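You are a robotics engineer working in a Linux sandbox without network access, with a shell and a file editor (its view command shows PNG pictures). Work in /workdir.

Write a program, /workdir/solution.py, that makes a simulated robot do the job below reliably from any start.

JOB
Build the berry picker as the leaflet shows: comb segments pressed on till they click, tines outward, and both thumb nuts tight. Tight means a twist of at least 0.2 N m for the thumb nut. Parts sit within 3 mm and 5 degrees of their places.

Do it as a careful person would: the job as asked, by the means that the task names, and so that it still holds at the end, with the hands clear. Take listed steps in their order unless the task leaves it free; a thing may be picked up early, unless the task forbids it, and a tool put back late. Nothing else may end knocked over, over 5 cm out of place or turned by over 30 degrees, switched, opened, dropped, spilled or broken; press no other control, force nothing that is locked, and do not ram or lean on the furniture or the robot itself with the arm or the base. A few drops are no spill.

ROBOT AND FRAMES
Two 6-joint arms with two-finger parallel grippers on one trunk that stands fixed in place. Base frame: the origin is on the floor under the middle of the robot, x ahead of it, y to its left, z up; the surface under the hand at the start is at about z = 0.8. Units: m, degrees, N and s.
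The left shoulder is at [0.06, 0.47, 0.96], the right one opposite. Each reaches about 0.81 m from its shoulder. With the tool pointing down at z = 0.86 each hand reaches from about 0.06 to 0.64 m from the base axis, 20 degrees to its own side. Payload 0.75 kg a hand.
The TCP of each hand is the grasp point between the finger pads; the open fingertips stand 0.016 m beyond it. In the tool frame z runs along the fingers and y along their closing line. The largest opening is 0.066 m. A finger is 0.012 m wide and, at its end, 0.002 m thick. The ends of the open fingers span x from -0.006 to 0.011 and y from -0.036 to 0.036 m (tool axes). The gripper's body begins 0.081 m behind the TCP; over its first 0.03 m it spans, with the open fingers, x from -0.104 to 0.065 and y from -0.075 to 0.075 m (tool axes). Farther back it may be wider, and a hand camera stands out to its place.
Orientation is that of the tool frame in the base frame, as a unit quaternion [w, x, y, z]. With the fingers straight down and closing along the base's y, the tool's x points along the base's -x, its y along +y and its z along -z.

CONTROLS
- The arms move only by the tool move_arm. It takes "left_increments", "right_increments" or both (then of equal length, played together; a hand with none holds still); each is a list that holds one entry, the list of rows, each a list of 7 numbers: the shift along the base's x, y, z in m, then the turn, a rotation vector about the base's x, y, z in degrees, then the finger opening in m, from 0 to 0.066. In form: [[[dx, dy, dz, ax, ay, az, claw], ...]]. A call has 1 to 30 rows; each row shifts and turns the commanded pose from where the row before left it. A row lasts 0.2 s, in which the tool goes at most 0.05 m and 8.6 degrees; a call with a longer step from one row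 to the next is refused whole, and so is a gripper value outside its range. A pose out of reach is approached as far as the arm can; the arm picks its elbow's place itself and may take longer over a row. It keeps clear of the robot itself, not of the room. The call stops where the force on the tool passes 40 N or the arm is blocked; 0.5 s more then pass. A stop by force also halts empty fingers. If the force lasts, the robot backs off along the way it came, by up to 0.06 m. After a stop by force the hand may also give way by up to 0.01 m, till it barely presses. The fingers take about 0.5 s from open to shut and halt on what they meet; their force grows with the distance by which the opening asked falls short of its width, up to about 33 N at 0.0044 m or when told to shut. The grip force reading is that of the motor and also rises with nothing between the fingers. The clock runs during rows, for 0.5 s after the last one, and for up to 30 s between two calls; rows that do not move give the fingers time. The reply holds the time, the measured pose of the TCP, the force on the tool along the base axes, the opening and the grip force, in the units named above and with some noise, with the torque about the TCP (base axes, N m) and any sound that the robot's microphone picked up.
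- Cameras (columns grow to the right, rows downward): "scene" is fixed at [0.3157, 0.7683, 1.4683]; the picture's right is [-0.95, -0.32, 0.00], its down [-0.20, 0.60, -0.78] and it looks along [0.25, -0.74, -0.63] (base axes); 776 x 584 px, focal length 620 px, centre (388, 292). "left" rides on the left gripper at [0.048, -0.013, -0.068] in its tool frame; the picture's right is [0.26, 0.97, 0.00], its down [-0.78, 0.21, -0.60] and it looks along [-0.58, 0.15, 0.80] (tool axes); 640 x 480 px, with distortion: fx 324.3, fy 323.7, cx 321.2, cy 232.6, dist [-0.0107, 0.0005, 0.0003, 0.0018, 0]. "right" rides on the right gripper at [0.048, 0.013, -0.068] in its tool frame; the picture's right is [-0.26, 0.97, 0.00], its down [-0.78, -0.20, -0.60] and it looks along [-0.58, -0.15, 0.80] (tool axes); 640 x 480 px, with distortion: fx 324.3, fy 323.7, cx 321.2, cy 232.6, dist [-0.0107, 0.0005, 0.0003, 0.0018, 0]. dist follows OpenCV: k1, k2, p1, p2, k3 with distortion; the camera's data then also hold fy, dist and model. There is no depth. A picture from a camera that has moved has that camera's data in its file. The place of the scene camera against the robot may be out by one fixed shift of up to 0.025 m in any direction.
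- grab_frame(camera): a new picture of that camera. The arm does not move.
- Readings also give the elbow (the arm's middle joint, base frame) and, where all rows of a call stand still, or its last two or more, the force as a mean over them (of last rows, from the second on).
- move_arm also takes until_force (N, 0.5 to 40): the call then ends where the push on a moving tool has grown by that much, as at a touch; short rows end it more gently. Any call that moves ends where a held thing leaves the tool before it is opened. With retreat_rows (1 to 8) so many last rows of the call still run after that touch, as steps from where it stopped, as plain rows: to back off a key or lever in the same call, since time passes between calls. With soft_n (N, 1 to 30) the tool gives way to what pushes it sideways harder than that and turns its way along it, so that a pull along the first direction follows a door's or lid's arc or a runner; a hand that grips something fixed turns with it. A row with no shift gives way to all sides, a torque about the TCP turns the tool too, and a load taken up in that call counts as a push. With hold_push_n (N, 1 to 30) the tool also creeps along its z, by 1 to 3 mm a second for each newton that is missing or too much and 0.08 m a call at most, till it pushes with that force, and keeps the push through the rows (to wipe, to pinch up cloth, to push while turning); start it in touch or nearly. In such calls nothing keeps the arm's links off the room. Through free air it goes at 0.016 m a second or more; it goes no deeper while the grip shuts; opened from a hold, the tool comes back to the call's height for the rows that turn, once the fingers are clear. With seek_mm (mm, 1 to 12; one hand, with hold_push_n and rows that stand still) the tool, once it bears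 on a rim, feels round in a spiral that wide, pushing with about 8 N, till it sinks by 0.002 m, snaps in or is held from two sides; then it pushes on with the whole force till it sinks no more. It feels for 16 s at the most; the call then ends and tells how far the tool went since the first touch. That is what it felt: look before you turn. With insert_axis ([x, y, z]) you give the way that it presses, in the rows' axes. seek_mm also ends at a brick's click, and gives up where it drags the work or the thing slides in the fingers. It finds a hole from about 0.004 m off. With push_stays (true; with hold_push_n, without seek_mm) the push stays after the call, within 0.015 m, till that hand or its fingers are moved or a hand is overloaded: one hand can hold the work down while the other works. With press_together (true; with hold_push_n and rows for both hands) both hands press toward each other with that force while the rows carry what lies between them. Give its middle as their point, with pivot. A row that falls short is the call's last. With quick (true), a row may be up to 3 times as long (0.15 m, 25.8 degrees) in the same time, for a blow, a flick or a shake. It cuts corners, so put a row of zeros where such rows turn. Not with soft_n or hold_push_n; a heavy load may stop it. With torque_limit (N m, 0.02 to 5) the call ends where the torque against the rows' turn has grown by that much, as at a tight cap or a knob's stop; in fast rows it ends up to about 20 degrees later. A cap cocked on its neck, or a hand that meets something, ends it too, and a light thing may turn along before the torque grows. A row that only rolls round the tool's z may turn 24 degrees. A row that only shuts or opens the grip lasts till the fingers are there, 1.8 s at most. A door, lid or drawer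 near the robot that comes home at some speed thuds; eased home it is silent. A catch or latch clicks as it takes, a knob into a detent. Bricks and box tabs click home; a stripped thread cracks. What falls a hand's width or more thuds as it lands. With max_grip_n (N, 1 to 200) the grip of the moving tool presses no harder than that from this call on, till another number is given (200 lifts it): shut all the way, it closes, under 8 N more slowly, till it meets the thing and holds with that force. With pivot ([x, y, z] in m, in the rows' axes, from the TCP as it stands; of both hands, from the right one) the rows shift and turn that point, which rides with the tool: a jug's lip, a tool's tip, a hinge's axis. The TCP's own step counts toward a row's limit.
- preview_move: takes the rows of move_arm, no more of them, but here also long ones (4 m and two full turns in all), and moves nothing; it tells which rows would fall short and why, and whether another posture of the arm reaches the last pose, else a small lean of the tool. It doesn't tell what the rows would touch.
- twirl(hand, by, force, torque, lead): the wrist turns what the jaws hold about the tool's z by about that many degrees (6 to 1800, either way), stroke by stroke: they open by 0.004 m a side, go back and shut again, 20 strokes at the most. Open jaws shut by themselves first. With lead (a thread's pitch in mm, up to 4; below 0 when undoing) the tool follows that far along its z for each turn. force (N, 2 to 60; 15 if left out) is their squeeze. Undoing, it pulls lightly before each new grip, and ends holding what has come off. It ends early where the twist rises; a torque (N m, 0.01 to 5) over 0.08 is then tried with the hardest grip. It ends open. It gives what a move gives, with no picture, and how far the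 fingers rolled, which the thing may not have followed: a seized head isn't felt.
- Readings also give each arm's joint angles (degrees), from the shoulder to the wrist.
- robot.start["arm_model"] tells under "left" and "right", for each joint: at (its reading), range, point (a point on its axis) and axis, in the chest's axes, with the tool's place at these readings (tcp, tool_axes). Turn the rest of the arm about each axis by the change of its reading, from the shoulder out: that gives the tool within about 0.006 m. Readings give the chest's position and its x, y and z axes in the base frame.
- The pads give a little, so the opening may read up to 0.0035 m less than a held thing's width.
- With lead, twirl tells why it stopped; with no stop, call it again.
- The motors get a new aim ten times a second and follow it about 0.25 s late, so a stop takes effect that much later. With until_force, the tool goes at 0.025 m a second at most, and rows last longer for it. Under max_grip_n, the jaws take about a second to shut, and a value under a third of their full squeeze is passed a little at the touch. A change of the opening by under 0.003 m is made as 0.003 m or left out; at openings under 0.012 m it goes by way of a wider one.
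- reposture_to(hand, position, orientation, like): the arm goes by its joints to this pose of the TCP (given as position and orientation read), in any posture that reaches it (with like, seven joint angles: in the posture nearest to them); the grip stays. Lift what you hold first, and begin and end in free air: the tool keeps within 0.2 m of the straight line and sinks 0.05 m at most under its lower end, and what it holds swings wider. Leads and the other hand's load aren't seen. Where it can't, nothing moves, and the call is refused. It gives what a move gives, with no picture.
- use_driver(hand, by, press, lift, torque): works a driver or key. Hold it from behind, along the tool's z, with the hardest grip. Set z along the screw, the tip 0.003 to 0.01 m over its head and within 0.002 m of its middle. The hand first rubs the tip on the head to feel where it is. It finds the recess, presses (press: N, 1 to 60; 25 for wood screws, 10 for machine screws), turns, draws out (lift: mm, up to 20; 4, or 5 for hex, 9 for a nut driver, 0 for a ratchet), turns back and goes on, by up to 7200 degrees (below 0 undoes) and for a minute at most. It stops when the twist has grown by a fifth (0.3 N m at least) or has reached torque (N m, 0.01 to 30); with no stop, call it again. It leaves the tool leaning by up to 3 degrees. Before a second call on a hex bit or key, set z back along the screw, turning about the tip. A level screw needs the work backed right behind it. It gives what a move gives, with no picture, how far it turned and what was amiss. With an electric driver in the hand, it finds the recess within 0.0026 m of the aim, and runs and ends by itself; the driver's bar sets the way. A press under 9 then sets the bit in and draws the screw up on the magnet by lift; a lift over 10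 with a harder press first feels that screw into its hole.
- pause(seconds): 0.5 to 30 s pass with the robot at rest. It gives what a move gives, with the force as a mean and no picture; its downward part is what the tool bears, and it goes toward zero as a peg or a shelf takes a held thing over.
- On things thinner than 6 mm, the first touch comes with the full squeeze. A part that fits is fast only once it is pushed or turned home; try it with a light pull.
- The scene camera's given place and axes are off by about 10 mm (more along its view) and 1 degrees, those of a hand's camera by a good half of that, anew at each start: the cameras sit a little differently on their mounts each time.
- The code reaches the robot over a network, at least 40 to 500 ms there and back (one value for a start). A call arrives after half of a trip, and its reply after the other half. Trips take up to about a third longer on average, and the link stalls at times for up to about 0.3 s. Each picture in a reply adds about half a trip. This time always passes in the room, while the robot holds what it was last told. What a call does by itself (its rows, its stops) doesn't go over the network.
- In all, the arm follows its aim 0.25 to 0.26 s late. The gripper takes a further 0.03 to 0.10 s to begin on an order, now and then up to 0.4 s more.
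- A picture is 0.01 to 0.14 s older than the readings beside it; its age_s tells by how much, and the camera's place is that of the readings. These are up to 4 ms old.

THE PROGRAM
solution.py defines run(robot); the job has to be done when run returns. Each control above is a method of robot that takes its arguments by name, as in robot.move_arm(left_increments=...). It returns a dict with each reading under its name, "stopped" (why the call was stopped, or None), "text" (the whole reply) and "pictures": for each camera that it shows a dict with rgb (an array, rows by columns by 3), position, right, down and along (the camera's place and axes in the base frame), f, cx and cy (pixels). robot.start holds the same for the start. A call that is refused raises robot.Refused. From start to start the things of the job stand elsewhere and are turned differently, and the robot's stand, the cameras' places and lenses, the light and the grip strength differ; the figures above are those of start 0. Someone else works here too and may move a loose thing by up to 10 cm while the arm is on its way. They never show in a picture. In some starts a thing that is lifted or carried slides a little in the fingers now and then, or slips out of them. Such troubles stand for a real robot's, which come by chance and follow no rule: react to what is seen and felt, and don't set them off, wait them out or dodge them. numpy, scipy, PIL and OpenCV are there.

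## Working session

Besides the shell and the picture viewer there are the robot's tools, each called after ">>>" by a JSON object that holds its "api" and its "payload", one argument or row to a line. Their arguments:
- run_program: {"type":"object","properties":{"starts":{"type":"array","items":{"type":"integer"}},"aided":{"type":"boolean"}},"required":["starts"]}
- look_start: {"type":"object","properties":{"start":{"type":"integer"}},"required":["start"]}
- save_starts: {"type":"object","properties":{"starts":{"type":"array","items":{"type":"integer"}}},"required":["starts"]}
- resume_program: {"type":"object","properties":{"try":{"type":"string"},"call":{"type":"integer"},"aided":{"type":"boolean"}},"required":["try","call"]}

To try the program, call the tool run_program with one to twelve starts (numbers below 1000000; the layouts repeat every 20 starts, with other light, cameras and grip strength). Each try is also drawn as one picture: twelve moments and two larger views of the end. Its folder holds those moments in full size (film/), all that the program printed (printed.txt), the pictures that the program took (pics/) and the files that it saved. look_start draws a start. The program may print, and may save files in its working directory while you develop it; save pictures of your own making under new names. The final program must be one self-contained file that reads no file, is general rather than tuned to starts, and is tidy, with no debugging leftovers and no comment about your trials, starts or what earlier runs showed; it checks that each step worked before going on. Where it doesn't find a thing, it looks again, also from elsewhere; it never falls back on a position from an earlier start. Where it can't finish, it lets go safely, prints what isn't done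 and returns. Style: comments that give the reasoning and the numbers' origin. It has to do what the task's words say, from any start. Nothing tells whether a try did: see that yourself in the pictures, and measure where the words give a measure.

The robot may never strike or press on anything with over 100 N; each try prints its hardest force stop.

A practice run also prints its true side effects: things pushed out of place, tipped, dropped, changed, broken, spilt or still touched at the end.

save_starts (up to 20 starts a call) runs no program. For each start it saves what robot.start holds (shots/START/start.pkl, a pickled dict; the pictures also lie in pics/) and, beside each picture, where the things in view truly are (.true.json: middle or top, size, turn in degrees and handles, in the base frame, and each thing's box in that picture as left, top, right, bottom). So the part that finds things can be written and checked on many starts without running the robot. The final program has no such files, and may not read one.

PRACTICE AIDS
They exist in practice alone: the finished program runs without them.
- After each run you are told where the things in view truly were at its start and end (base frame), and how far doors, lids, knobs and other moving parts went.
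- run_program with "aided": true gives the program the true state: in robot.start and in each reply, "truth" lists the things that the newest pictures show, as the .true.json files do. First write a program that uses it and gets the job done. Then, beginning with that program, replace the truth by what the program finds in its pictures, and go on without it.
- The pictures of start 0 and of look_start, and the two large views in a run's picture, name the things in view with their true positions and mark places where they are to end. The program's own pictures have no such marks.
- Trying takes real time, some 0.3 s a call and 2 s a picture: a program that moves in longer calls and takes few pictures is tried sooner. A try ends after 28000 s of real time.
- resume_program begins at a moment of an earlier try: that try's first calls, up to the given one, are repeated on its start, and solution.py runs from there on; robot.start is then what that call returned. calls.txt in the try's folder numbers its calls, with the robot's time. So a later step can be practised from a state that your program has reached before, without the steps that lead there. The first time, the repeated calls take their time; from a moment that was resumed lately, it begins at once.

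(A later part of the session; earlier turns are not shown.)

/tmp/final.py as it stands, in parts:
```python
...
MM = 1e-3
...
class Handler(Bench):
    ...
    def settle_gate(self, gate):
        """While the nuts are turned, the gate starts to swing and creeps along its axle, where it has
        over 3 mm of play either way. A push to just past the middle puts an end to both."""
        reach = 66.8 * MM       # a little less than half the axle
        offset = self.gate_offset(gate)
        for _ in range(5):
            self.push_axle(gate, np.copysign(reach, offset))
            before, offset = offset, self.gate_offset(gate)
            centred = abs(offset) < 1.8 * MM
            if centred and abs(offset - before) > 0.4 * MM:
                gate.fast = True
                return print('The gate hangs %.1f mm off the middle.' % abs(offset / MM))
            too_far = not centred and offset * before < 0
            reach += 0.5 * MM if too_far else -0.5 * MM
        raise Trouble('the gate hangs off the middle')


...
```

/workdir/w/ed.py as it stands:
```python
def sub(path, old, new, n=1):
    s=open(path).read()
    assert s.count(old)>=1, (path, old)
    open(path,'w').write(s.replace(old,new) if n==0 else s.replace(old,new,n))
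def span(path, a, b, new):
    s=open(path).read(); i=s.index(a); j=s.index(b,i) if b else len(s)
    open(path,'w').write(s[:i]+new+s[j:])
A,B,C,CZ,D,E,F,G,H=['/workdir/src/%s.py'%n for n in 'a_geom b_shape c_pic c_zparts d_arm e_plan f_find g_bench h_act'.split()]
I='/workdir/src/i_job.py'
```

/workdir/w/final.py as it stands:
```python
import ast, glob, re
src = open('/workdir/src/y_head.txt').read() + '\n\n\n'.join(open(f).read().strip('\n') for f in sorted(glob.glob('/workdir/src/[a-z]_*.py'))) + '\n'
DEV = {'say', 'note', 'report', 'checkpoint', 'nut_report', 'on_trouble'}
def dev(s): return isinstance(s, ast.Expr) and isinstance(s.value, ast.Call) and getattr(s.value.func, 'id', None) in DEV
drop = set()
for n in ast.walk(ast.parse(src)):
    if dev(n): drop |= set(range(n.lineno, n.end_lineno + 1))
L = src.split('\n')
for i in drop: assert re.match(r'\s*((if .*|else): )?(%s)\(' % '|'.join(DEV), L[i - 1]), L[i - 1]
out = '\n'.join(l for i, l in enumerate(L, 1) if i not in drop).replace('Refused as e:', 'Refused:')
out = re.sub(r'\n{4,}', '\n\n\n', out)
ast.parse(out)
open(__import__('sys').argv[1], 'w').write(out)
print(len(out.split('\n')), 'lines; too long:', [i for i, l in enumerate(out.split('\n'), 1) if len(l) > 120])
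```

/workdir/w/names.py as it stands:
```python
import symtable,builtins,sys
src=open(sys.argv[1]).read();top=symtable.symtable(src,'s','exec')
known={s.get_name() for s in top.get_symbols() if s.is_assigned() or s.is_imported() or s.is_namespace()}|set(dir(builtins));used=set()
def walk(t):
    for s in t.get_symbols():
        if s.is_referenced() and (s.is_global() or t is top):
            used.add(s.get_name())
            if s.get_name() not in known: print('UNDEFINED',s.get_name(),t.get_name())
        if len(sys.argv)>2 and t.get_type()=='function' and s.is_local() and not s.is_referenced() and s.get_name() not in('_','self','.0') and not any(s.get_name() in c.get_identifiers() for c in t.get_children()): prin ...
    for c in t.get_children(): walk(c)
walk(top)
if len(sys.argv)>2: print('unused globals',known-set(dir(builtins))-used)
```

>>> {"api": "run_program", "payload": {
  "starts": [1001,1002,1003,1004,1005,1008,1010,1011,1013,1015,1017,1019],
  "aided": false
}}

```text
start 1001: the program ran to its end; ended at 1516 s after 919 calls; force stops 0; side effects: none; picture: runs/040_start1001/film.png
truly, at the start (base frame, m): clamp bar middle [0.485, -0.365, 0.829], turned -90.0 degrees; picker side middle [0.555, 0.185, 0.852], turned -90.0 degrees; picker side middle [0.555, 0.125, 0.852], turned -90.0 degrees; picker back middle [0.605, -0.345, 0.852], turned -90.0 degrees; berry gate middle [0.555, -0.345, 0.847], turned -90.0 degrees; handle plate middle [0.385, -0.375, 0.84], turned -90.0 degrees; comb segment middle [0.395, 0.257, 0.824], turned -90.0 degrees; comb segment middle [0.395, 0.209, 0.824], turned -90.0 degrees; comb segment middle [0.344, -0.07, 0.824], turned -108.0 degrees; comb segment middle [0.488, 0.05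, 0.824], turned 174.0 degrees; comb segment middle [0.397, 0.117, 0.824], turned 6.0 degrees; comb segment middle [0.395, 0.017, 0.824], turned -90.0 degrees; thumb nut middle [0.325, -0.188, 0.823], turned -140.0 degrees; thumb nut middle [0.356, -0.134, 0.823], turned 16.0 degrees; picker floor middle [0.475, -0.095, 0.862], turned -90.0 degrees; picker work board middle [0.495, -0.095, 0.807], turned -90.0 degrees
truly, at the end (base frame, m): clamp bar middle [0.386, -0.062, 0.839], turned -86.0 degrees; picker side middle [0.444, -0.12, 0.856], turned -86.0 degrees; picker side middle [0.436, 0.002, 0.856], turned -86.0 degrees; berry gate middle [0.41, -0.06, 0.86], turned 93.0 degrees; handle plate middle [0.451, -0.058, 0.912], turned 94.0 degrees; comb segment middle [0.351, -0.11, 0.834], turned -86.0 degrees; comb segment middle [0.349, -0.092, 0.834], turned -86.0 degrees; comb segment middle [0.344, -0.02, 0.834], turned -86.0 degrees; comb segment middle [0.345, -0.038, 0.834], turned -86.0 degrees; comb segment middle [0.347, -0.056, 0.834], turned -86.0 degrees; comb segment middle [0.348, -0.074, 0.834], turned -86.0 degrees; thumb nut middle [0.447, 0.003, 0.903], turned -86.0 degrees; thumb nut middle [0.455, -0.119, 0.903], turned 105.0 degrees; grow bag rim middle [0.479, 0.486, 0.993]; open grow bag middle [0.479, 0.486, 0.876], turned -90.0 degrees
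In its place: comb segment
In its place: comb segment
In its place: comb segment
In its place: comb segment
In its place: comb segment
In its place: comb segment
In its place: clamp bar
In its place: side
In its place: side
In its place: back
In its place: gate
In its place: handle plate
In its place: thumb nut
Trying again: the floor has turned with the nut
The thumb nut is tight, at about 0.35 N m.
In its place: thumb nut
The thumb nut is tight, at about 0.38 N m.
The gate hangs 0.8 mm off the middle.
The berry picker is built.

start 1002: the program ran to its end; ended at 1359 s after 838 calls; force stops 0; side effects: none; picture: runs/040_start1002/film.png
truly, at the start (base frame, m): clamp bar middle [0.435, -0.315, 0.829], turned -90.0 degrees; picker side middle [0.505, 0.235, 0.852], turned -90.0 degrees; picker side middle [0.505, 0.175, 0.852], turned -90.0 degrees; picker back middle [0.555, -0.295, 0.852], turned -90.0 degrees; berry gate middle [0.505, -0.295, 0.847], turned -90.0 degrees; handle plate middle [0.314, -0.358, 0.84], turned -156.0 degrees; comb segment middle [0.397, 0.311, 0.824], turned 80.0 degrees; comb segment middle [0.501, 0.104, 0.824], turned 58.0 degrees; comb segment middle [0.345, 0.211, 0.824], turned -90.0 degrees; comb segment middle [0.288, 0.166, 0.824], turned -84.0 degrees; comb segment middle [0.345, 0.115, 0.824], turned -90.0 degrees; comb segment middle [0.288, -0.161, 0.824], turned -89.0 degrees; thumb nut middle [0.282, -0.089, 0.823], turned -2.0 degrees; thumb nut middle [0.25, 0.032, 0.823], turned -71.0 degrees; picker floor middle [0.425, -0.045, 0.862], turned -90.0 degrees; picker work board middle [0.445, -0.045, 0.807], turned -90.0 degrees
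truly, at the end (base frame, m): clamp bar middle [0.364, -0.038, 0.839], turned -93.0 degrees; picker side middle [0.414, -0.102, 0.856], turned -94.0 degrees; picker side middle [0.421, 0.02, 0.856], turned -93.0 degrees; berry gate middle [0.387, -0.039, 0.86], turned 87.0 degrees; handle plate middle [0.429, -0.042, 0.912], turned -93.0 degrees; comb segment middle [0.326, -0.027, 0.834], turned -93.0 degrees; comb segment middle [0.325, -0.045, 0.834], turned -93.0 degrees; comb segment middle [0.324, -0.063, 0.834], turned -93.0 degrees; comb segment middle [0.323, -0.081, 0.834], turned -93.0 degrees; comb segment middle [0.327, 0.009, 0.834], turned -93.0 degrees; comb segment middle [0.326, -0.009, 0.834], turned -93.0 degrees; thumb nut middle [0.426, -0.103, 0.903], turned 36.0 degrees; thumb nut middle [0.432, 0.019, 0.903], turned 125.0 degrees; grow bag rim middle [0.429, 0.536, 0.993]; open grow bag middle [0.429, 0.536, 0.876], turned -90.0 degrees; back wall block middle [0.529, -0.295, 0.824], turned -91.0 degrees
Trying again: the thumb nut is not where it was
In its place: comb segment
In its place: comb segment
In its place: comb segment
In its place: comb segment
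In its place: comb segment
In its place: comb segment
In its place: clamp bar
In its place: side
In its place: side
In its place: back
In its place: gate
In its place: handle plate
In its place: thumb nut
The thumb nut is tight, at about 0.38 N m.
In its place: thumb nut
The thumb nut is tight, at about 0.33 N m.
The gate hangs 0.5 mm off the middle.
The berry picker is built.

start 1003: the program ran to its end; ended at 1486 s after 845 calls; force stops 0; side effects: none; picture: runs/040_start1003/film.png
truly, at the start (base frame, m): clamp bar middle [0.435, -0.315, 0.829], turned -90.0 degrees; picker side middle [0.505, 0.235, 0.852], turned -90.0 degrees; picker side middle [0.505, 0.175, 0.852], turned -90.0 degrees; picker back middle [0.555, -0.295, 0.852], turned -90.0 degrees; berry gate middle [0.505, -0.295, 0.847], turned -90.0 degrees; handle plate middle [0.319, -0.319, 0.84], turned -54.0 degrees; comb segment middle [0.285, 0.296, 0.824], turned -101.0 degrees; comb segment middle [0.331, -0.007, 0.824], turned 9.0 degrees; comb segment middle [0.345, 0.211, 0.824], turned -90.0 degrees; comb segment middle [0.4, 0.305, 0.824], turned -73.0 degrees; comb segment middle [0.472, 0.082, 0.824], turned 77.0 degrees; comb segment middle [0.286, -0.175, 0.824], turned 82.0 degrees; thumb nut middle [0.452, -0.166, 0.823], turned -62.0 degrees; thumb nut middle [0.278, 0.022, 0.823], turned 128.0 degrees; picker floor middle [0.425, -0.045, 0.862], turned -90.0 degrees; picker work board middle [0.445, -0.045, 0.807], turned -90.0 degrees
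truly, at the end (base frame, m): clamp bar middle [0.368, -0.043, 0.839], turned -92.0 degrees; picker side middle [0.424, 0.017, 0.856], turned -92.0 degrees; picker side middle [0.42, -0.106, 0.856], turned -92.0 degrees; berry gate middle [0.393, -0.044, 0.86], turned 88.0 degrees; handle plate middle [0.433, -0.045, 0.912], turned 88.0 degrees; comb segment middle [0.329, -0.069, 0.834], turned -92.0 degrees; comb segment middle [0.331, 0.003, 0.834], turned -92.0 degrees; comb segment middle [0.329, -0.051, 0.834], turned -92.0 degrees; comb segment middle [0.328, -0.087, 0.834], turned -92.0 degrees; comb segment middle [0.33, -0.033, 0.834], turned -92.0 degrees; comb segment middle [0.33, -0.015, 0.834], turned -92.0 degrees; thumb nut middle [0.432, -0.107, 0.903], turned -86.0 degrees; thumb nut middle [0.436, 0.016, 0.903], turned 164.0 degrees; grow bag rim middle [0.429, 0.536, 0.993]; open grow bag middle [0.429, 0.536, 0.876], turned -90.0 degrees; back wall block middle [0.528, -0.295, 0.824], turned -90.0 degrees
In its place: comb segment
In its place: comb segment
In its place: comb segment
In its place: comb segment
In its place: comb segment
In its place: comb segment
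In its place: clamp bar
In its place: side
In its place: side
In its place: back
In its place: gate
In its place: handle plate
In its place: thumb nut
The thumb nut is tight, at about 0.37 N m.
In its place: thumb nut
The thumb nut is tight, at about 0.36 N m.
The gate hangs 0.8 mm off the middle.
The berry picker is built.

start 1004: the program ran to its end; ended at 1357 s after 837 calls; force stops 0; side effects: none; picture: runs/040_start1004/film.png
truly, at the start (base frame, m): clamp bar middle [0.426, -0.256, 0.829], turned 79.0 degrees; picker side middle [0.505, 0.235, 0.852], turned -90.0 degrees; picker side middle [0.505, 0.175, 0.852], turned -90.0 degrees; picker back middle [0.555, -0.295, 0.852], turned -90.0 degrees; berry gate middle [0.505, -0.295, 0.847], turned -90.0 degrees; handle plate middle [0.335, -0.325, 0.84], turned -90.0 degrees; comb segment middle [0.386, 0.304, 0.824], turned -79.0 degrees; comb segment middle [0.344, 0.259, 0.824], turned -90.0 degrees; comb segment middle [0.495, 0.066, 0.824], turned 98.0 degrees; comb segment middle [0.254, 0.27, 0.824], turned -173.0 degrees; comb segment middle [0.344, 0.115, 0.824], turned -90.0 degrees; comb segment middle [0.38, 0.069, 0.824], turned 78.0 degrees; thumb nut middle [0.317, 0.022, 0.823], turned -180.0 degrees; thumb nut middle [0.247, -0.21, 0.823], turned 138.0 degrees; side wall block middle [0.515, 0.205, 0.824], turned 0.0 degrees; picker floor middle [0.425, -0.045, 0.862], turned -90.0 degrees
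truly, at the end (base frame, m): clamp bar middle [0.371, -0.042, 0.839], turned -91.0 degrees; picker side middle [0.423, -0.105, 0.856], turned -92.0 degrees; picker side middle [0.427, 0.018, 0.856], turned -91.0 degrees; berry gate middle [0.396, -0.041, 0.86], turned 88.0 degrees; handle plate middle [0.436, -0.043, 0.912], turned 89.0 degrees; comb segment middle [0.331, -0.087, 0.834], turned -91.0 degrees; comb segment middle [0.332, -0.051, 0.834], turned -91.0 degrees; comb segment middle [0.332, -0.069, 0.834], turned -91.0 degrees; comb segment middle [0.333, -0.015, 0.834], turned -91.0 degrees; comb segment middle [0.333, 0.003, 0.834], turned -91.0 degrees; comb segment middle [0.332, -0.033, 0.834], turned -91.0 degrees; thumb nut middle [0.438, 0.018, 0.903], turned -159.0 degrees; thumb nut middle [0.435, -0.105, 0.903], turned 97.0 degrees; grow bag rim middle [0.429, 0.536, 0.993]; open grow bag middle [0.429, 0.536, 0.876], turned -90.0 degrees; back wall block middle [0.528, -0.295, 0.824], turned -90.0 degrees
In its place: comb segment
In its place: comb segment
In its place: comb segment
In its place: comb segment
In its place: comb segment
In its place: comb segment
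In its place: clamp bar
In its place: side
In its place: side
In its place: back
In its place: gate
In its place: handle plate
In its place: thumb nut
The thumb nut is tight, at about 0.32 N m.
In its place: thumb nut
The thumb nut is tight, at about 0.34 N m.
The gate hangs 0.9 mm off the middle.
The berry picker is built.

start 1005: the program ran to its end; ended at 1516 s after 946 calls; force stops 0; side effects: none; picture: runs/040_start1005/film.png
truly, at the start (base frame, m): clamp bar middle [0.526, -0.411, 0.829], turned 117.0 degrees; picker side middle [0.605, 0.185, 0.852], turned -90.0 degrees; picker side middle [0.605, 0.125, 0.852], turned -90.0 degrees; picker back middle [0.655, -0.345, 0.852], turned -90.0 degrees; berry gate middle [0.605, -0.345, 0.847], turned -90.0 degrees; handle plate middle [0.395, -0.295, 0.84], turned 94.0 degrees; comb segment middle [0.462, 0.308, 0.809], turned -87.0 degrees; comb segment middle [0.414, 0.109, 0.824], turned -90.0 degrees; comb segment middle [0.361, 0.253, 0.824], turned -29.0 degrees; comb segment middle [0.37, -0.086, 0.824], turned -25.0 degrees; comb segment middle [0.506, 0.209, 0.824], turned -165.0 degrees; comb segment middle [0.445, 0.017, 0.824], turned -90.0 degrees; thumb nut middle [0.51, -0.252, 0.823], turned 137.0 degrees; thumb nut middle [0.524, 0.049, 0.823], turned 77.0 degrees; picker floor middle [0.525, -0.095, 0.862], turned -90.0 degrees; picker work board middle [0.545, -0.095, 0.807], turned -90.0 degrees
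truly, at the end (base frame, m): clamp bar middle [0.384, -0.048, 0.839], turned 102.0 degrees; picker side middle [0.423, 0.023, 0.856], turned -78.0 degrees; picker side middle [0.449, -0.096, 0.856], turned -78.0 degrees; berry gate middle [0.407, -0.042, 0.86], turned 102.0 degrees; handle plate middle [0.448, -0.034, 0.912], turned -78.0 degrees; comb segment middle [0.355, -0.1, 0.834], turned -78.0 degrees; comb segment middle [0.344, -0.048, 0.834], turned -78.0 degrees; comb segment middle [0.348, -0.065, 0.834], turned -78.0 degrees; comb segment middle [0.336, -0.012, 0.834], turned -78.0 degrees; comb segment middle [0.351, -0.083, 0.834], turned -78.0 degrees; comb segment middle [0.34, -0.03, 0.834], turned -78.0 degrees; thumb nut middle [0.435, 0.026, 0.903], turned 42.0 degrees; thumb nut middle [0.46, -0.095, 0.903], turned 98.0 degrees; grow bag rim middle [0.529, 0.486, 0.993]; open grow bag middle [0.529, 0.486, 0.876], turned -90.0 degrees
In its place: comb segment
In its place: comb segment
In its place: comb segment
In its place: comb segment
In its place: comb segment
In its place: comb segment
In its place: clamp bar
In its place: side
In its place: side
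In its place: back
In its place: gate
In its place: handle plate
In its place: thumb nut
Trying again: the floor has turned with the nut
The thumb nut is tight, at about 0.34 N m.
In its place: thumb nut
The thumb nut is tight, at about 0.37 N m.
The gate hangs 0.8 mm off the middle.
The berry picker is built.

start 1008: the program ran to its end; ended at 1540 s after 849 calls; force stops 0; side effects: none; picture: runs/040_start1008/film.png
truly, at the start (base frame, m): clamp bar middle [0.425, -0.362, 0.829], turned 78.0 degrees; picker side middle [0.505, 0.235, 0.852], turned -90.0 degrees; picker side middle [0.505, 0.175, 0.852], turned -90.0 degrees; picker back middle [0.555, -0.295, 0.852], turned -90.0 degrees; berry gate middle [0.505, -0.295, 0.847], turned -90.0 degrees; handle plate middle [0.321, -0.363, 0.84], turned -85.0 degrees; comb segment middle [0.345, 0.307, 0.824], turned -90.0 degrees; comb segment middle [0.345, 0.259, 0.824], turned -90.0 degrees; comb segment middle [0.292, 0.044, 0.824], turned 84.0 degrees; comb segment middle [0.302, 0.155, 0.824], turned 130.0 degrees; comb segment middle [0.459, 0.112, 0.824], turned 89.0 degrees; comb segment middle [0.44, 0.07, 0.824], turned -88.0 degrees; thumb nut middle [0.346, -0.217, 0.823], turned -59.0 degrees; thumb nut middle [0.259, -0.199, 0.823], turned 73.0 degrees; picker floor middle [0.425, -0.045, 0.862], turned -90.0 degrees; back wall block middle [0.53, -0.295, 0.824], turned -90.0 degrees
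truly, at the end (base frame, m): clamp bar middle [0.365, -0.034, 0.839], turned -91.0 degrees; picker side middle [0.418, -0.097, 0.856], turned -91.0 degrees; picker side middle [0.42, 0.026, 0.856], turned -91.0 degrees; berry gate middle [0.389, -0.035, 0.86], turned 88.0 degrees; handle plate middle [0.43, -0.036, 0.912], turned 89.0 degrees; comb segment middle [0.325, -0.079, 0.834], turned -91.0 degrees; comb segment middle [0.326, -0.061, 0.834], turned -91.0 degrees; comb segment middle [0.327, -0.007, 0.834], turned -91.0 degrees; comb segment middle [0.327, 0.011, 0.834], turned -91.0 degrees; comb segment middle [0.326, -0.025, 0.834], turned -91.0 degrees; comb segment middle [0.326, -0.043, 0.834], turned -91.0 degrees; thumb nut middle [0.431, 0.026, 0.903], turned -127.0 degrees; thumb nut middle [0.429, -0.097, 0.903], turned 137.0 degrees; grow bag rim middle [0.429, 0.536, 0.993]; open grow bag middle [0.429, 0.536, 0.876], turned -90.0 degrees; back wall block middle [0.528, -0.295, 0.824], turned -90.0 degrees
In its place: comb segment
In its place: comb segment
In its place: comb segment
In its place: comb segment
In its place: comb segment
In its place: comb segment
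In its place: clamp bar
In its place: side
In its place: side
In its place: back
In its place: gate
In its place: handle plate
In its place: thumb nut
The thumb nut is tight, at about 0.33 N m.
In its place: thumb nut
The thumb nut is tight, at about 0.39 N m.
The gate hangs 0.1 mm off the middle.
The berry picker is built.

start 1010: the program ran to its end; ended at 1634 s after 880 calls; force stops 0; side effects: none; picture: runs/040_start1010/film.png
truly, at the start (base frame, m): clamp bar middle [0.485, -0.265, 0.829], turned -90.0 degrees; picker side middle [0.555, 0.285, 0.852], turned -90.0 degrees; picker side middle [0.555, 0.225, 0.852], turned -90.0 degrees; picker back middle [0.605, -0.245, 0.852], turned -90.0 degrees; berry gate middle [0.555, -0.245, 0.847], turned -90.0 degrees; handle plate middle [0.363, -0.366, 0.84], turned 165.0 degrees; comb segment middle [0.392, 0.26, 0.824], turned -70.0 degrees; comb segment middle [0.395, 0.309, 0.824], turned -90.0 degrees; comb segment middle [0.331, 0.065, 0.824], turned -72.0 degrees; comb segment middle [0.395, 0.213, 0.824], turned -90.0 degrees; comb segment middle [0.499, -0.095, 0.824], turned -77.0 degrees; comb segment middle [0.48, 0.148, 0.824], turned -4.0 degrees; thumb nut middle [0.312, -0.195, 0.823], turned 60.0 degrees; thumb nut middle [0.375, -0.02, 0.823], turned 140.0 degrees; picker floor middle [0.475, 0.005, 0.862], turned -90.0 degrees; picker work board middle [0.495, 0.005, 0.807], turned -90.0 degrees
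truly, at the end (base frame, m): clamp bar middle [0.399, -0.004, 0.839], turned -88.0 degrees; picker side middle [0.456, -0.062, 0.856], turned -88.0 degrees; picker side middle [0.451, 0.061, 0.856], turned -87.0 degrees; berry gate middle [0.424, -0.003, 0.86], turned -88.0 degrees; handle plate middle [0.464, 0.0, 0.912], turned -88.0 degrees; comb segment middle [0.36, 0.004, 0.834], turned -88.0 degrees; comb segment middle [0.361, -0.014, 0.834], turned -88.0 degrees; comb segment middle [0.358, 0.04, 0.834], turned -88.0 degrees; comb segment middle [0.359, 0.022, 0.834], turned -88.0 degrees; comb segment middle [0.361, -0.032, 0.834], turned -88.0 degrees; comb segment middle [0.362, -0.05, 0.834], turned -88.0 degrees; thumb nut middle [0.462, 0.061, 0.903], turned -82.0 degrees; thumb nut middle [0.467, -0.062, 0.903], turned 26.0 degrees; grow bag rim middle [0.479, 0.586, 0.993]; open grow bag middle [0.479, 0.586, 0.876], turned -90.0 degrees
In its place: comb segment
In its place: comb segment
In its place: comb segment
In its place: comb segment
In its place: comb segment
In its place: comb segment
In its place: clamp bar
In its place: side
In its place: side
In its place: back
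In its place: gate
In its place: handle plate
In its place: thumb nut
The thumb nut is tight, at about 0.34 N m.
In its place: thumb nut
The thumb nut is tight, at about 0.47 N m.
The gate hangs 1.5 mm off the middle.
The berry picker is built.

start 1011: the program ran to its end; ended at 1467 s after 866 calls; force stops 0; side effects: none; picture: runs/040_start1011/film.png
truly, at the start (base frame, m): clamp bar middle [0.435, -0.315, 0.829], turned -90.0 degrees; picker side middle [0.505, 0.235, 0.852], turned -90.0 degrees; picker side middle [0.505, 0.175, 0.852], turned -90.0 degrees; picker back middle [0.555, -0.295, 0.852], turned -90.0 degrees; berry gate middle [0.505, -0.295, 0.847], turned -90.0 degrees; handle plate middle [0.33, -0.341, 0.84], turned -117.0 degrees; comb segment middle [0.283, 0.298, 0.824], turned 12.0 degrees; comb segment middle [0.497, 0.313, 0.824], turned 102.0 degrees; comb segment middle [0.365, 0.266, 0.824], turned 107.0 degrees; comb segment middle [0.345, 0.163, 0.824], turned -90.0 degrees; comb segment middle [0.282, -0.067, 0.824], turned 79.0 degrees; comb segment middle [0.345, 0.067, 0.824], turned -90.0 degrees; thumb nut middle [0.326, 0.012, 0.823], turned 11.0 degrees; thumb nut middle [0.379, 0.11, 0.823], turned 166.0 degrees; picker floor middle [0.425, -0.045, 0.862], turned -90.0 degrees; side wall block middle [0.515, 0.205, 0.824], turned 0.0 degrees
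truly, at the end (base frame, m): clamp bar middle [0.368, -0.03, 0.839], turned -85.0 degrees; picker side middle [0.416, 0.037, 0.856], turned -85.0 degrees; picker side middle [0.426, -0.086, 0.856], turned -86.0 degrees; berry gate middle [0.392, -0.028, 0.86], turned 95.0 degrees; handle plate middle [0.433, -0.023, 0.912], turned 95.0 degrees; comb segment middle [0.333, -0.077, 0.834], turned -85.0 degrees; comb segment middle [0.33, -0.041, 0.834], turned -85.0 degrees; comb segment middle [0.327, -0.006, 0.834], turned -85.0 degrees; comb segment middle [0.332, -0.059, 0.834], turned -85.0 degrees; comb segment middle [0.325, 0.012, 0.834], turned -85.0 degrees; comb segment middle [0.329, -0.023, 0.834], turned -85.0 degrees; thumb nut middle [0.438, -0.085, 0.903], turned 156.0 degrees; thumb nut middle [0.428, 0.038, 0.903], turned -90.0 degrees; grow bag rim middle [0.429, 0.536, 0.993]; open grow bag middle [0.429, 0.536, 0.876], turned -90.0 degrees; back wall block middle [0.53, -0.295, 0.824], turned -90.0 degrees
In its place: comb segment
In its place: comb segment
In its place: comb segment
In its place: comb segment
In its place: comb segment
In its place: comb segment
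In its place: clamp bar
In its place: side
In its place: side
In its place: back
In its place: gate
In its place: handle plate
In its place: thumb nut
Trying again: the floor has turned with the nut
The thumb nut is tight, at about 0.37 N m.
In its place: thumb nut
The thumb nut is tight, at about 0.39 N m.
The gate hangs 0.9 mm off the middle.
The berry picker is built.

start 1013: the program ran to its end; ended at 1360 s after 806 calls; force stops 0; side effects: none; picture: runs/040_start1013/film.png
truly, at the start (base frame, m): clamp bar middle [0.419, -0.245, 0.829], turned 93.0 degrees; picker side middle [0.505, 0.335, 0.852], turned -90.0 degrees; picker side middle [0.505, 0.275, 0.852], turned -90.0 degrees; picker back middle [0.555, -0.195, 0.852], turned -90.0 degrees; berry gate middle [0.505, -0.195, 0.847], turned -90.0 degrees; handle plate middle [0.335, -0.225, 0.84], turned -90.0 degrees; comb segment middle [0.303, 0.401, 0.824], turned -3.0 degrees; comb segment middle [0.485, 0.149, 0.824], turned 85.0 degrees; comb segment middle [0.39, 0.316, 0.824], turned -159.0 degrees; comb segment middle [0.287, 0.266, 0.824], turned -104.0 degrees; comb segment middle [0.34, 0.198, 0.824], turned -73.0 degrees; comb segment middle [0.267, 0.109, 0.824], turned 22.0 degrees; thumb nut middle [0.324, 0.136, 0.823], turned 174.0 degrees; thumb nut middle [0.284, -0.081, 0.823], turned -110.0 degrees; picker floor middle [0.425, 0.055, 0.862], turned -90.0 degrees; back wall block middle [0.53, -0.195, 0.824], turned -90.0 degrees
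truly, at the end (base frame, m): clamp bar middle [0.355, 0.022, 0.839], turned 91.0 degrees; picker side middle [0.41, -0.038, 0.856], turned -89.0 degrees; picker side middle [0.408, 0.085, 0.856], turned -88.0 degrees; berry gate middle [0.379, 0.021, 0.86], turned 91.0 degrees; handle plate middle [0.421, 0.024, 0.912], turned 91.0 degrees; comb segment middle [0.317, -0.023, 0.834], turned -89.0 degrees; comb segment middle [0.317, 0.013, 0.834], turned -89.0 degrees; comb segment middle [0.317, -0.005, 0.834], turned -89.0 degrees; comb segment middle [0.316, 0.049, 0.834], turned -89.0 degrees; comb segment middle [0.316, 0.031, 0.834], turned -89.0 degrees; comb segment middle [0.315, 0.067, 0.834], turned -89.0 degrees; thumb nut middle [0.419, 0.085, 0.903], turned 153.0 degrees; thumb nut middle [0.422, -0.038, 0.903], turned -99.0 degrees; grow bag rim middle [0.429, 0.636, 0.993]; side wall block middle [0.515, 0.305, 0.824], turned 0.0 degrees; open grow bag middle [0.429, 0.636, 0.876], turned -90.0 degrees
In its place: comb segment
In its place: comb segment
In its place: comb segment
In its place: comb segment
In its place: comb segment
In its place: comb segment
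In its place: clamp bar
In its place: side
In its place: side
In its place: back
In its place: gate
In its place: handle plate
In its place: thumb nut
The thumb nut is tight, at about 0.37 N m.
In its place: thumb nut
The thumb nut is tight, at about 0.33 N m.
Trying again: the gate is not to be made out
The gate hangs 1.4 mm off the middle.
The berry picker is built.

start 1015: the program ran to its end; ended at 1512 s after 852 calls; force stops 0; side effects: none; picture: runs/040_start1015/film.png
truly, at the start (base frame, m): clamp bar middle [0.515, -0.061, 0.829], turned 10.0 degrees; picker side middle [0.555, 0.335, 0.852], turned -90.0 degrees; picker side middle [0.555, 0.275, 0.852], turned -90.0 degrees; picker back middle [0.605, -0.195, 0.852], turned -90.0 degrees; berry gate middle [0.555, -0.195, 0.847], turned -90.0 degrees; handle plate middle [0.385, -0.225, 0.84], turned -90.0 degrees; comb segment middle [0.412, 0.358, 0.824], turned 81.0 degrees; comb segment middle [0.298, 0.081, 0.824], turned -4.0 degrees; comb segment middle [0.549, 0.398, 0.824], turned 84.0 degrees; comb segment middle [0.394, 0.263, 0.824], turned -90.0 degrees; comb segment middle [0.326, 0.194, 0.824], turned -52.0 degrees; comb segment middle [0.522, 0.194, 0.824], turned 135.0 degrees; thumb nut middle [0.392, -0.119, 0.823], turned 35.0 degrees; thumb nut middle [0.378, -0.043, 0.823], turned 155.0 degrees; picker floor middle [0.475, 0.055, 0.862], turned -90.0 degrees; picker work board middle [0.495, 0.055, 0.807], turned -90.0 degrees
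truly, at the end (base frame, m): clamp bar middle [0.389, 0.029, 0.839], turned -109.0 degrees; picker side middle [0.46, 0.07, 0.856], turned -109.0 degrees; picker side middle [0.421, -0.046, 0.856], turned -110.0 degrees; berry gate middle [0.412, 0.019, 0.86], turned -109.0 degrees; handle plate middle [0.451, 0.008, 0.912], turned 71.0 degrees; comb segment middle [0.343, 0.016, 0.834], turned -109.0 degrees; comb segment middle [0.367, 0.084, 0.834], turned -109.0 degrees; comb segment middle [0.337, -0.001, 0.834], turned -109.0 degrees; comb segment middle [0.361, 0.067, 0.834], turned -109.0 degrees; comb segment middle [0.349, 0.033, 0.834], turned -109.0 degrees; comb segment middle [0.355, 0.05, 0.834], turned -109.0 degrees; thumb nut middle [0.471, 0.066, 0.903], turned -86.0 degrees; thumb nut middle [0.431, -0.051, 0.903], turned -129.0 degrees; grow bag rim middle [0.479, 0.636, 0.993]
In its place: comb segment
In its place: comb segment
In its place: comb segment
In its place: comb segment
In its place: comb segment
In its place: comb segment
In its place: clamp bar
In its place: side
In its place: side
In its place: back
In its place: gate
In its place: handle plate
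In its place: thumb nut
The thumb nut is tight, at about 0.36 N m.
In its place: thumb nut
The thumb nut is tight, at about 0.37 N m.
Trying again: the floor is not where it was
The gate hangs 1.4 mm off the middle.
The berry picker is built.

start 1017: the program ran to its end; ended at 1657 s after 845 calls; force stops 0; side effects: none; picture: runs/040_start1017/film.png
truly, at the start (base frame, m): clamp bar middle [0.485, -0.217, 0.829], turned -75.0 degrees; picker side middle [0.555, 0.285, 0.852], turned -90.0 degrees; picker side middle [0.555, 0.225, 0.852], turned -90.0 degrees; picker back middle [0.605, -0.245, 0.852], turned -90.0 degrees; berry gate middle [0.555, -0.245, 0.847], turned -90.0 degrees; handle plate middle [0.364, -0.332, 0.84], turned -174.0 degrees; comb segment middle [0.367, 0.373, 0.824], turned 66.0 degrees; comb segment middle [0.395, 0.309, 0.824], turned -90.0 degrees; comb segment middle [0.387, 0.244, 0.824], turned 137.0 degrees; comb segment middle [0.545, 0.377, 0.824], turned 80.0 degrees; comb segment middle [0.395, 0.165, 0.824], turned -90.0 degrees; comb segment middle [0.387, 0.124, 0.824], turned -76.0 degrees; thumb nut middle [0.378, -0.116, 0.823], turned -163.0 degrees; thumb nut middle [0.424, -0.205, 0.823], turned -111.0 degrees; picker floor middle [0.475, 0.005, 0.862], turned -90.0 degrees; picker work board middle [0.495, 0.005, 0.807], turned -90.0 degrees
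truly, at the end (base frame, m): clamp bar middle [0.386, -0.011, 0.839], turned 92.0 degrees; picker side middle [0.441, -0.071, 0.856], turned -88.0 degrees; picker side middle [0.438, 0.052, 0.856], turned -88.0 degrees; berry gate middle [0.409, -0.011, 0.86], turned -89.0 degrees; handle plate middle [0.451, -0.009, 0.912], turned 91.0 degrees; comb segment middle [0.348, -0.039, 0.834], turned -89.0 degrees; comb segment middle [0.347, -0.003, 0.834], turned -89.0 degrees; comb segment middle [0.346, 0.033, 0.834], turned -89.0 degrees; comb segment middle [0.348, -0.057, 0.834], turned -89.0 degrees; comb segment middle [0.347, -0.021, 0.834], turned -89.0 degrees; comb segment middle [0.346, 0.015, 0.834], turned -89.0 degrees; thumb nut middle [0.45, 0.052, 0.903], turned 133.0 degrees; thumb nut middle [0.453, -0.071, 0.903], turned -20.0 degrees; grow bag rim middle [0.479, 0.586, 0.993]; open grow bag middle [0.479, 0.586, 0.876], turned -90.0 degrees
In its place: comb segment
In its place: comb segment
In its place: comb segment
In its place: comb segment
In its place: comb segment
In its place: comb segment
In its place: clamp bar
In its place: side
In its place: side
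In its place: back
In its place: gate
In its place: handle plate
In its place: thumb nut
The thumb nut is tight, at about 0.34 N m.
In its place: thumb nut
The thumb nut is tight, at about 0.32 N m.
The gate hangs 1.1 mm off the middle.
The berry picker is built.

start 1019: the program ran to its end; ended at 1537 s after 875 calls; force stops 0; side effects: none; picture: runs/040_start1019/film.png
truly, at the start (base frame, m): clamp bar middle [0.401, -0.152, 0.829], turned 5.0 degrees; picker side middle [0.505, 0.235, 0.852], turned -90.0 degrees; picker side middle [0.505, 0.175, 0.852], turned -90.0 degrees; picker back middle [0.555, -0.295, 0.852], turned -90.0 degrees; berry gate middle [0.505, -0.295, 0.847], turned -90.0 degrees; handle plate middle [0.359, -0.363, 0.84], turned 3.0 degrees; comb segment middle [0.345, 0.307, 0.824], turned -90.0 degrees; comb segment middle [0.345, 0.259, 0.824], turned -90.0 degrees; comb segment middle [0.253, 0.099, 0.824], turned -17.0 degrees; comb segment middle [0.286, -0.068, 0.824], turned -173.0 degrees; comb segment middle [0.342, 0.155, 0.824], turned -43.0 degrees; comb segment middle [0.281, 0.007, 0.824], turned 90.0 degrees; thumb nut middle [0.473, 0.064, 0.823], turned -9.0 degrees; thumb nut middle [0.456, -0.21, 0.823], turned 171.0 degrees; side wall block middle [0.515, 0.205, 0.824], turned 0.0 degrees; picker floor middle [0.425, -0.045, 0.862], turned -90.0 degrees
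truly, at the end (base frame, m): clamp bar middle [0.371, -0.042, 0.839], turned -88.0 degrees; picker side middle [0.427, -0.101, 0.856], turned -88.0 degrees; picker side middle [0.423, 0.022, 0.856], turned -88.0 degrees; berry gate middle [0.395, -0.039, 0.86], turned 92.0 degrees; handle plate middle [0.437, -0.039, 0.912], turned -88.0 degrees; comb segment middle [0.334, -0.088, 0.834], turned -88.0 degrees; comb segment middle [0.334, -0.07, 0.834], turned -88.0 degrees; comb segment middle [0.332, -0.034, 0.834], turned -88.0 degrees; comb segment middle [0.332, -0.016, 0.834], turned -88.0 degrees; comb segment middle [0.333, -0.052, 0.834], turned -88.0 degrees; comb segment middle [0.331, 0.002, 0.834], turned -88.0 degrees; thumb nut middle [0.435, 0.022, 0.903], turned 23.0 degrees; thumb nut middle [0.439, -0.101, 0.903], turned -120.0 degrees; grow bag rim middle [0.429, 0.536, 0.993]; open grow bag middle [0.429, 0.536, 0.876], turned -90.0 degrees; back wall block middle [0.528, -0.295, 0.824], turned -90.0 degrees
In its place: comb segment
In its place: comb segment
In its place: comb segment
In its place: comb segment
In its place: comb segment
In its place: comb segment
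In its place: clamp bar
In its place: side
In its place: side
In its place: back
In its place: gate
In its place: handle plate
In its place: thumb nut
The thumb nut is tight, at about 0.37 N m.
In its place: thumb nut
The thumb nut is tight, at about 0.40 N m.
The gate hangs 1.3 mm off the middle.
The berry picker is built.
```

```bash
cd /workdir; ls runs/040_start1010 runs/040_start1010/film | head -40; ls runs/040_start1010/pics | tail -6; ls runs/040_start1010/pics | wc -l; tail -5 runs/040_start1010/calls.txt | cut -c1-200; grep -il "thud" runs/040_start*/calls.txt
```

```text
runs/040_start1010:
calls.txt
film
film.png
pics
printed.txt
solution.py

runs/040_start1010/film:
00_0s.png
01_42s.png
02_89s.png
03_199s.png
04_277s.png
05_395s.png
06_549s.png
07_752s.png
08_982s.png
09_1214s.png
10_1423s.png
11_1634s.png
922_left.json
922_left.png
932_right.json
932_right.png
934_right.json
934_right.png
384
876 1623.2 s grab_frame
877 1625.5 s move_arm
878 1628.1 s move_arm
879 1629.5 s move_arm
880 1633.8 s move_arm
```

View /workdir/runs/040_start1015/film.png

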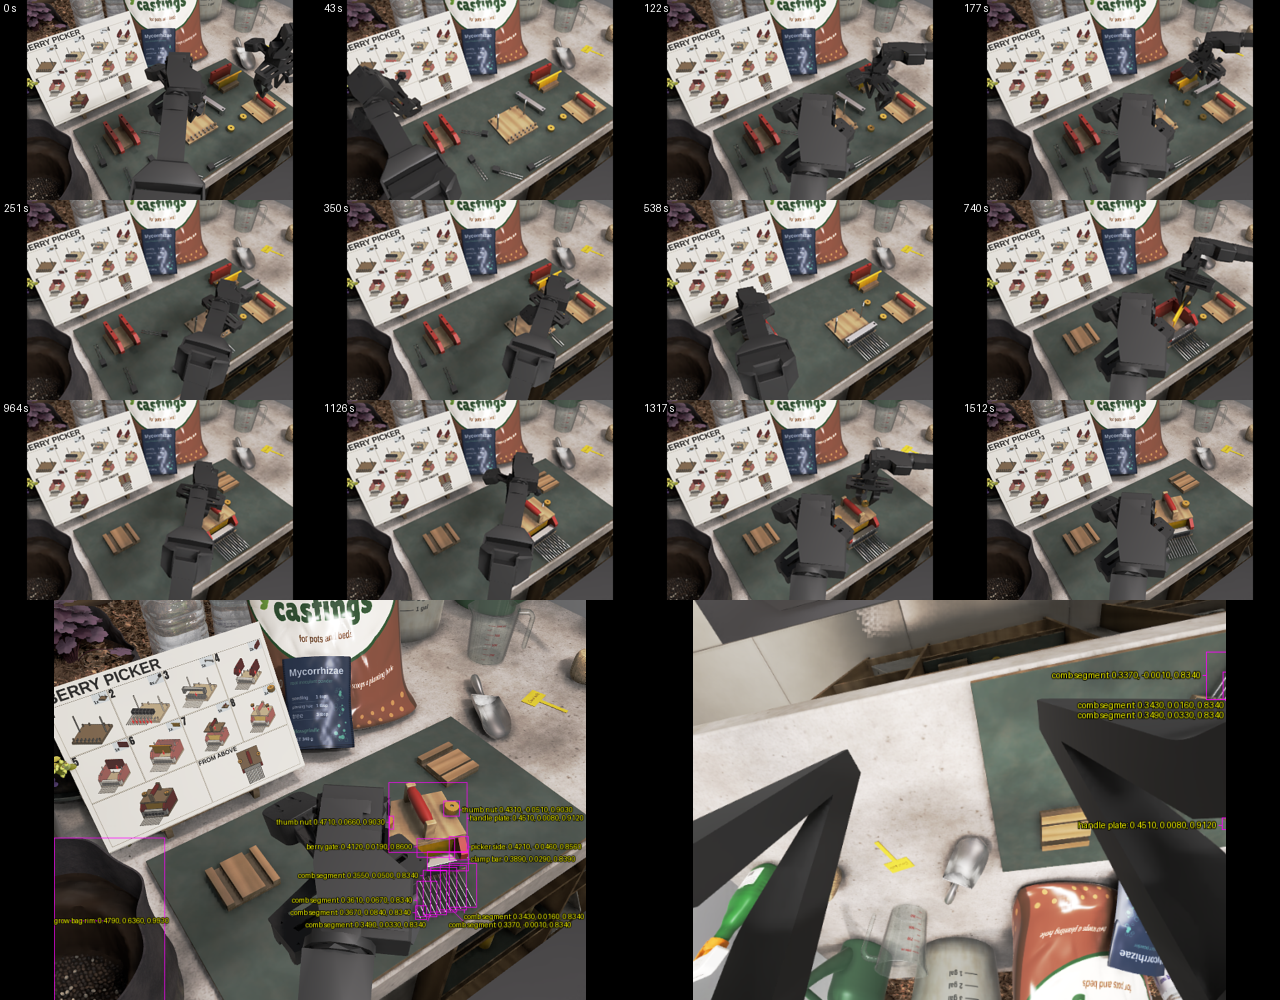

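```bash
cd /workdir; cat > w/chk040.py <<'E'
import numpy as np, json, glob, cv2
# bar, side, side, gate, lid, 6 combs, 2 nuts : (x,y mm, yaw)
D={
1001:"386 -62 -86;444 -120 -86;436 2 -86;410 -60 93;451 -58 94;351 -110 -86;349 -92 -86;344 -20 -86;345 -38 -86;347 -56 -86;348 -74 -86;447 3;455 -119",
1002:"364 -38 -93;414 -102 -94;421 20 -93;387 -39 87;429 -42 -93;326 -27 -93;325 -45 -93;324 -63 -93;323 -81 -93;327 9 -93;326 -9 -93;426 -103;432 19",
1003:"368 -43 -92;424 17 -92;420 -106 -92;393 -44 88;433 -45 88;329 -69 -92;331 3 -92;329 -51 -92;328 -87 -92;330 -33 -92;330 -15 -92;432 -107;436 16",
1004:"371 -42 -91;423 -105 -92;427 18 -91;396 -41 88;436 -43 89;331 -87 -91;332 -51 -91;332 -69 -91;333 -15 -91;333 3 -91;332 -33 -91;438 18;435 -105",
1005:"384 -48 102;423 23 -78;449 -96 -78;407 -42 102;448 -34 -78;355 -100 -78;344 -48 -78;348 -65 -78;336 -12 -78;351 -83 -78;340 -30 -78;435 26;460 -95",
1008:"365 -34 -91;418 -97 -91;420 26 -91;389 -35 88;430 -36 89;325 -79 -91;326 -61 -91;327 -7 -91;327 11 -91;326 -25 -91;326 -43 -91;431 26;429 -97",
1010:"399 -4 -88;456 -62 -88;451 61 -87;424 -3 -88;464 0 -88;360 4 -88;361 -14 -88;358 40 -88;359 22 -88;361 -32 -88;362 -50 -88;462 61;467 -62",
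1011:"368 -30 -85;416 37 -85;426 -86 -86;392 -28 95;433 -23 95;333 -77 -85;330 -41 -85;327 -6 -85;332 -59 -85;325 12 -85;329 -23 -85;438 -85;428 38",
1013:"355 22 91;410 -38 -89;408 85 -88;379 21 91;421 24 91;317 -23 -89;317 13 -89;317 -5 -89;316 49 -89;316 31 -89;315 67 -89;419 85;422 -38",
1015:"389 29 -109;460 70 -109;421 -46 -110;412 19 -109;451 8 71;343 16 -109;367 84 -109;337 -1 -109;361 67 -109;349 33 -109;355 50 -109;471 66;431 -51",
1017:"386 -11 92;441 -71 -88;438 52 -88;409 -11 -89;451 -9 91;348 -39 -89;347 -3 -89;346 33 -89;348 -57 -89;347 -21 -89;346 15 -89;450 52;453 -71",
1019:"371 -42 -88;427 -101 -88;423 22 -88;395 -39 92;437 -39 -88;334 -88 -88;334 -70 -88;332 -34 -88;332 -16 -88;333 -52 -88;331 2 -88;435 22;439 -101"}
N=['bar','side','side','gate','lid']+['comb']*6+['nut']*2; tiles=[]
for s,t in D.items():
    R=[list(map(float,x.split())) for x in t.split(';')]; P=np.array([r[:2] for r in R])
    cy=np.argsort(np.argsort(P[5:11,1])); sg=lambda i,j:np.sign(P[i,1]-P[j,1])*61.5
    M=np.array([(-54,0),(0,sg(1,2)),(0,sg(2,1)),(-30,0),(11.5,0)]+[(-92.5,(k-2.5)*18) for k in cy]+[(11.5,sg(11,12)),(11.5,sg(12,11))])
    p,m=P[:,0]+1j*P[:,1],M[:,0]+1j*M[:,1]; k=np.arange(5,13)
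    r=((p[k]-p[k].mean())*np.conj(m[k]-m[k].mean())).sum(); r/=abs(r)
    e=(p-p[k].mean())/r+m[k].mean()-m; yaw=np.degrees(np.angle(r))
    ye=[abs((x[2]+90-yaw+90)%180-90) for x in R[:11]]
    print(s,'turn %.0f'%yaw,'gate %.1f %.1f'%(e[3].real,e[3].imag),'others max %.1f'%np.abs(np.delete(e,3)).max(),'yaw max %.1f'%max(ye))
    best=None
    for f in sorted(glob.glob(f'runs/040_start{s}/pics/*.json'),key=lambda f:int(f.split('/')[-1].split('_')[0])):
        if 'true' in f or 'scene' in f: continue
        j=json.load(open(f)); c=np.array(j['position'])*1000
        if 990<c[2]<1040 and 40<np.hypot(*(c[:2]-P[3]))<120:
            im=cv2.imread(f[:-5]+'.png'); a=im.astype(float)+12
            red=(a[...,2]/a[...,1]>1.7).mean(); ye=((a[...,1]/a[...,0]>2)).mean()
            if red>.04 and ye>.005: best=im; break
    tile=cv2.resize(best[:330,100:540],(330,248)) if best is not None else np.zeros((248,330,3),np.uint8)
    cv2.putText(tile,str(s),(4,18),0,.6,(255,255,255),2); tiles.append(tile)
cv2.imwrite('w/a.png',np.vstack([np.hstack(tiles[i:i+4]) for i in (0,4,8)]))
E
python w/chk040.py
```

```text
1001 turn 4 gate 0.4 0.7 others max 0.9 yaw max 0.9
1002 turn -3 gate -0.6 0.4 others max 0.8 yaw max 1.0
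1003 turn -2 gate 0.9 0.1 others max 0.7 yaw max 0.1
1004 turn -1 gate 1.2 2.1 others max 1.1 yaw max 1.0
1005 turn 12 gate 0.4 1.2 others max 1.2 yaw max 0.0
1008 turn -1 gate 0.4 -0.0 others max 0.7 yaw max 1.1
1010 turn 2 gate 1.3 -0.7 others max 1.1 yaw max 0.6
1011 turn 5 gate 0.3 -1.0 others max 1.0 yaw max 0.9
1013 turn 1 gate 0.1 -2.1 others max 0.7 yaw max 0.9
1015 turn -19 gate 1.4 -1.7 others max 1.7 yaw max 1.0
1017 turn 1 gate -0.6 -0.5 others max 0.5 yaw max 0.6
1019 turn 2 gate -0.2 1.9 others max 0.6 yaw max 0.1
```

View /workdir/w/a.png

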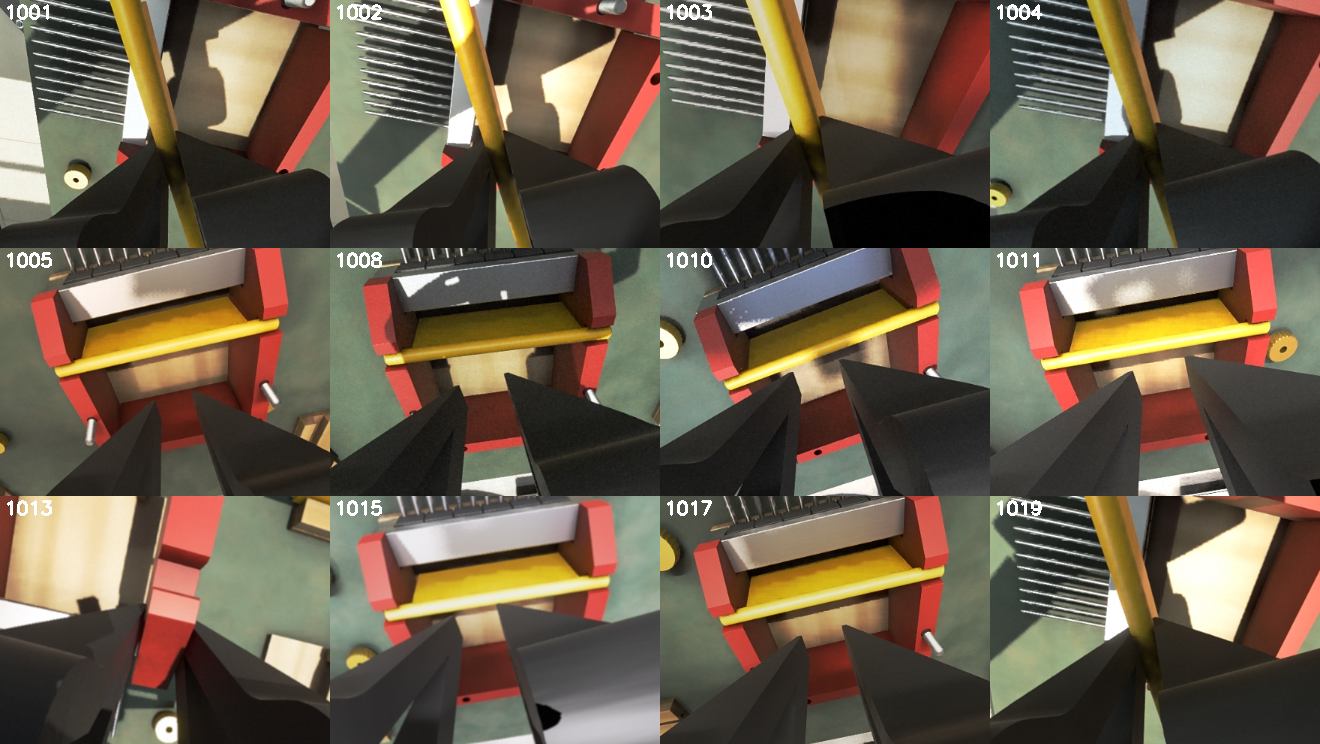

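```bash
cd /workdir; python - <<'E'
import glob,json,numpy as np,cv2
T=[]
for f in sorted(glob.glob('runs/040_start1013/pics/*.json'),key=lambda f:int(f.split('/')[-1].split('_')[0])):
    if 'true' in f or 'scene' in f: continue
    c=np.array(json.load(open(f))['position'])*1000
    if 990<c[2]<1040 and 40<np.hypot(*(c[:2]-(379,21)))<120:
        im=cv2.imread(f[:-5]+'.png'); a=im.astype(float)+12
        if (a[...,2]/a[...,1]>1.7).mean()>.04 and (a[...,1]/a[...,0]>2).mean()>.01: T.append(cv2.resize(im,(320,240)))
cv2.imwrite('w/a.png',np.hstack(T[:4]))
E
cd w; python - <<'E'
from ed import *
sub(H,"reach = 66.8 * MM       # a little less than half the axle","reach = 67.2 * MM       # the leaning tips meet a centred axle at about 68 mm")
E
cd ..; python w/final.py solution.py && python w/names.py solution.py; diff solution.py w/final_v1.py; cp solution.py w/final_v2.py; rm -rf __pycache__
```

```text
2579 lines; too long: []
2332c2332
<         reach = 67.2 * MM       # the leaning tips meet a centred axle at about 68 mm
---
>         reach = 66.8 * MM       # a little less than half the axle
```

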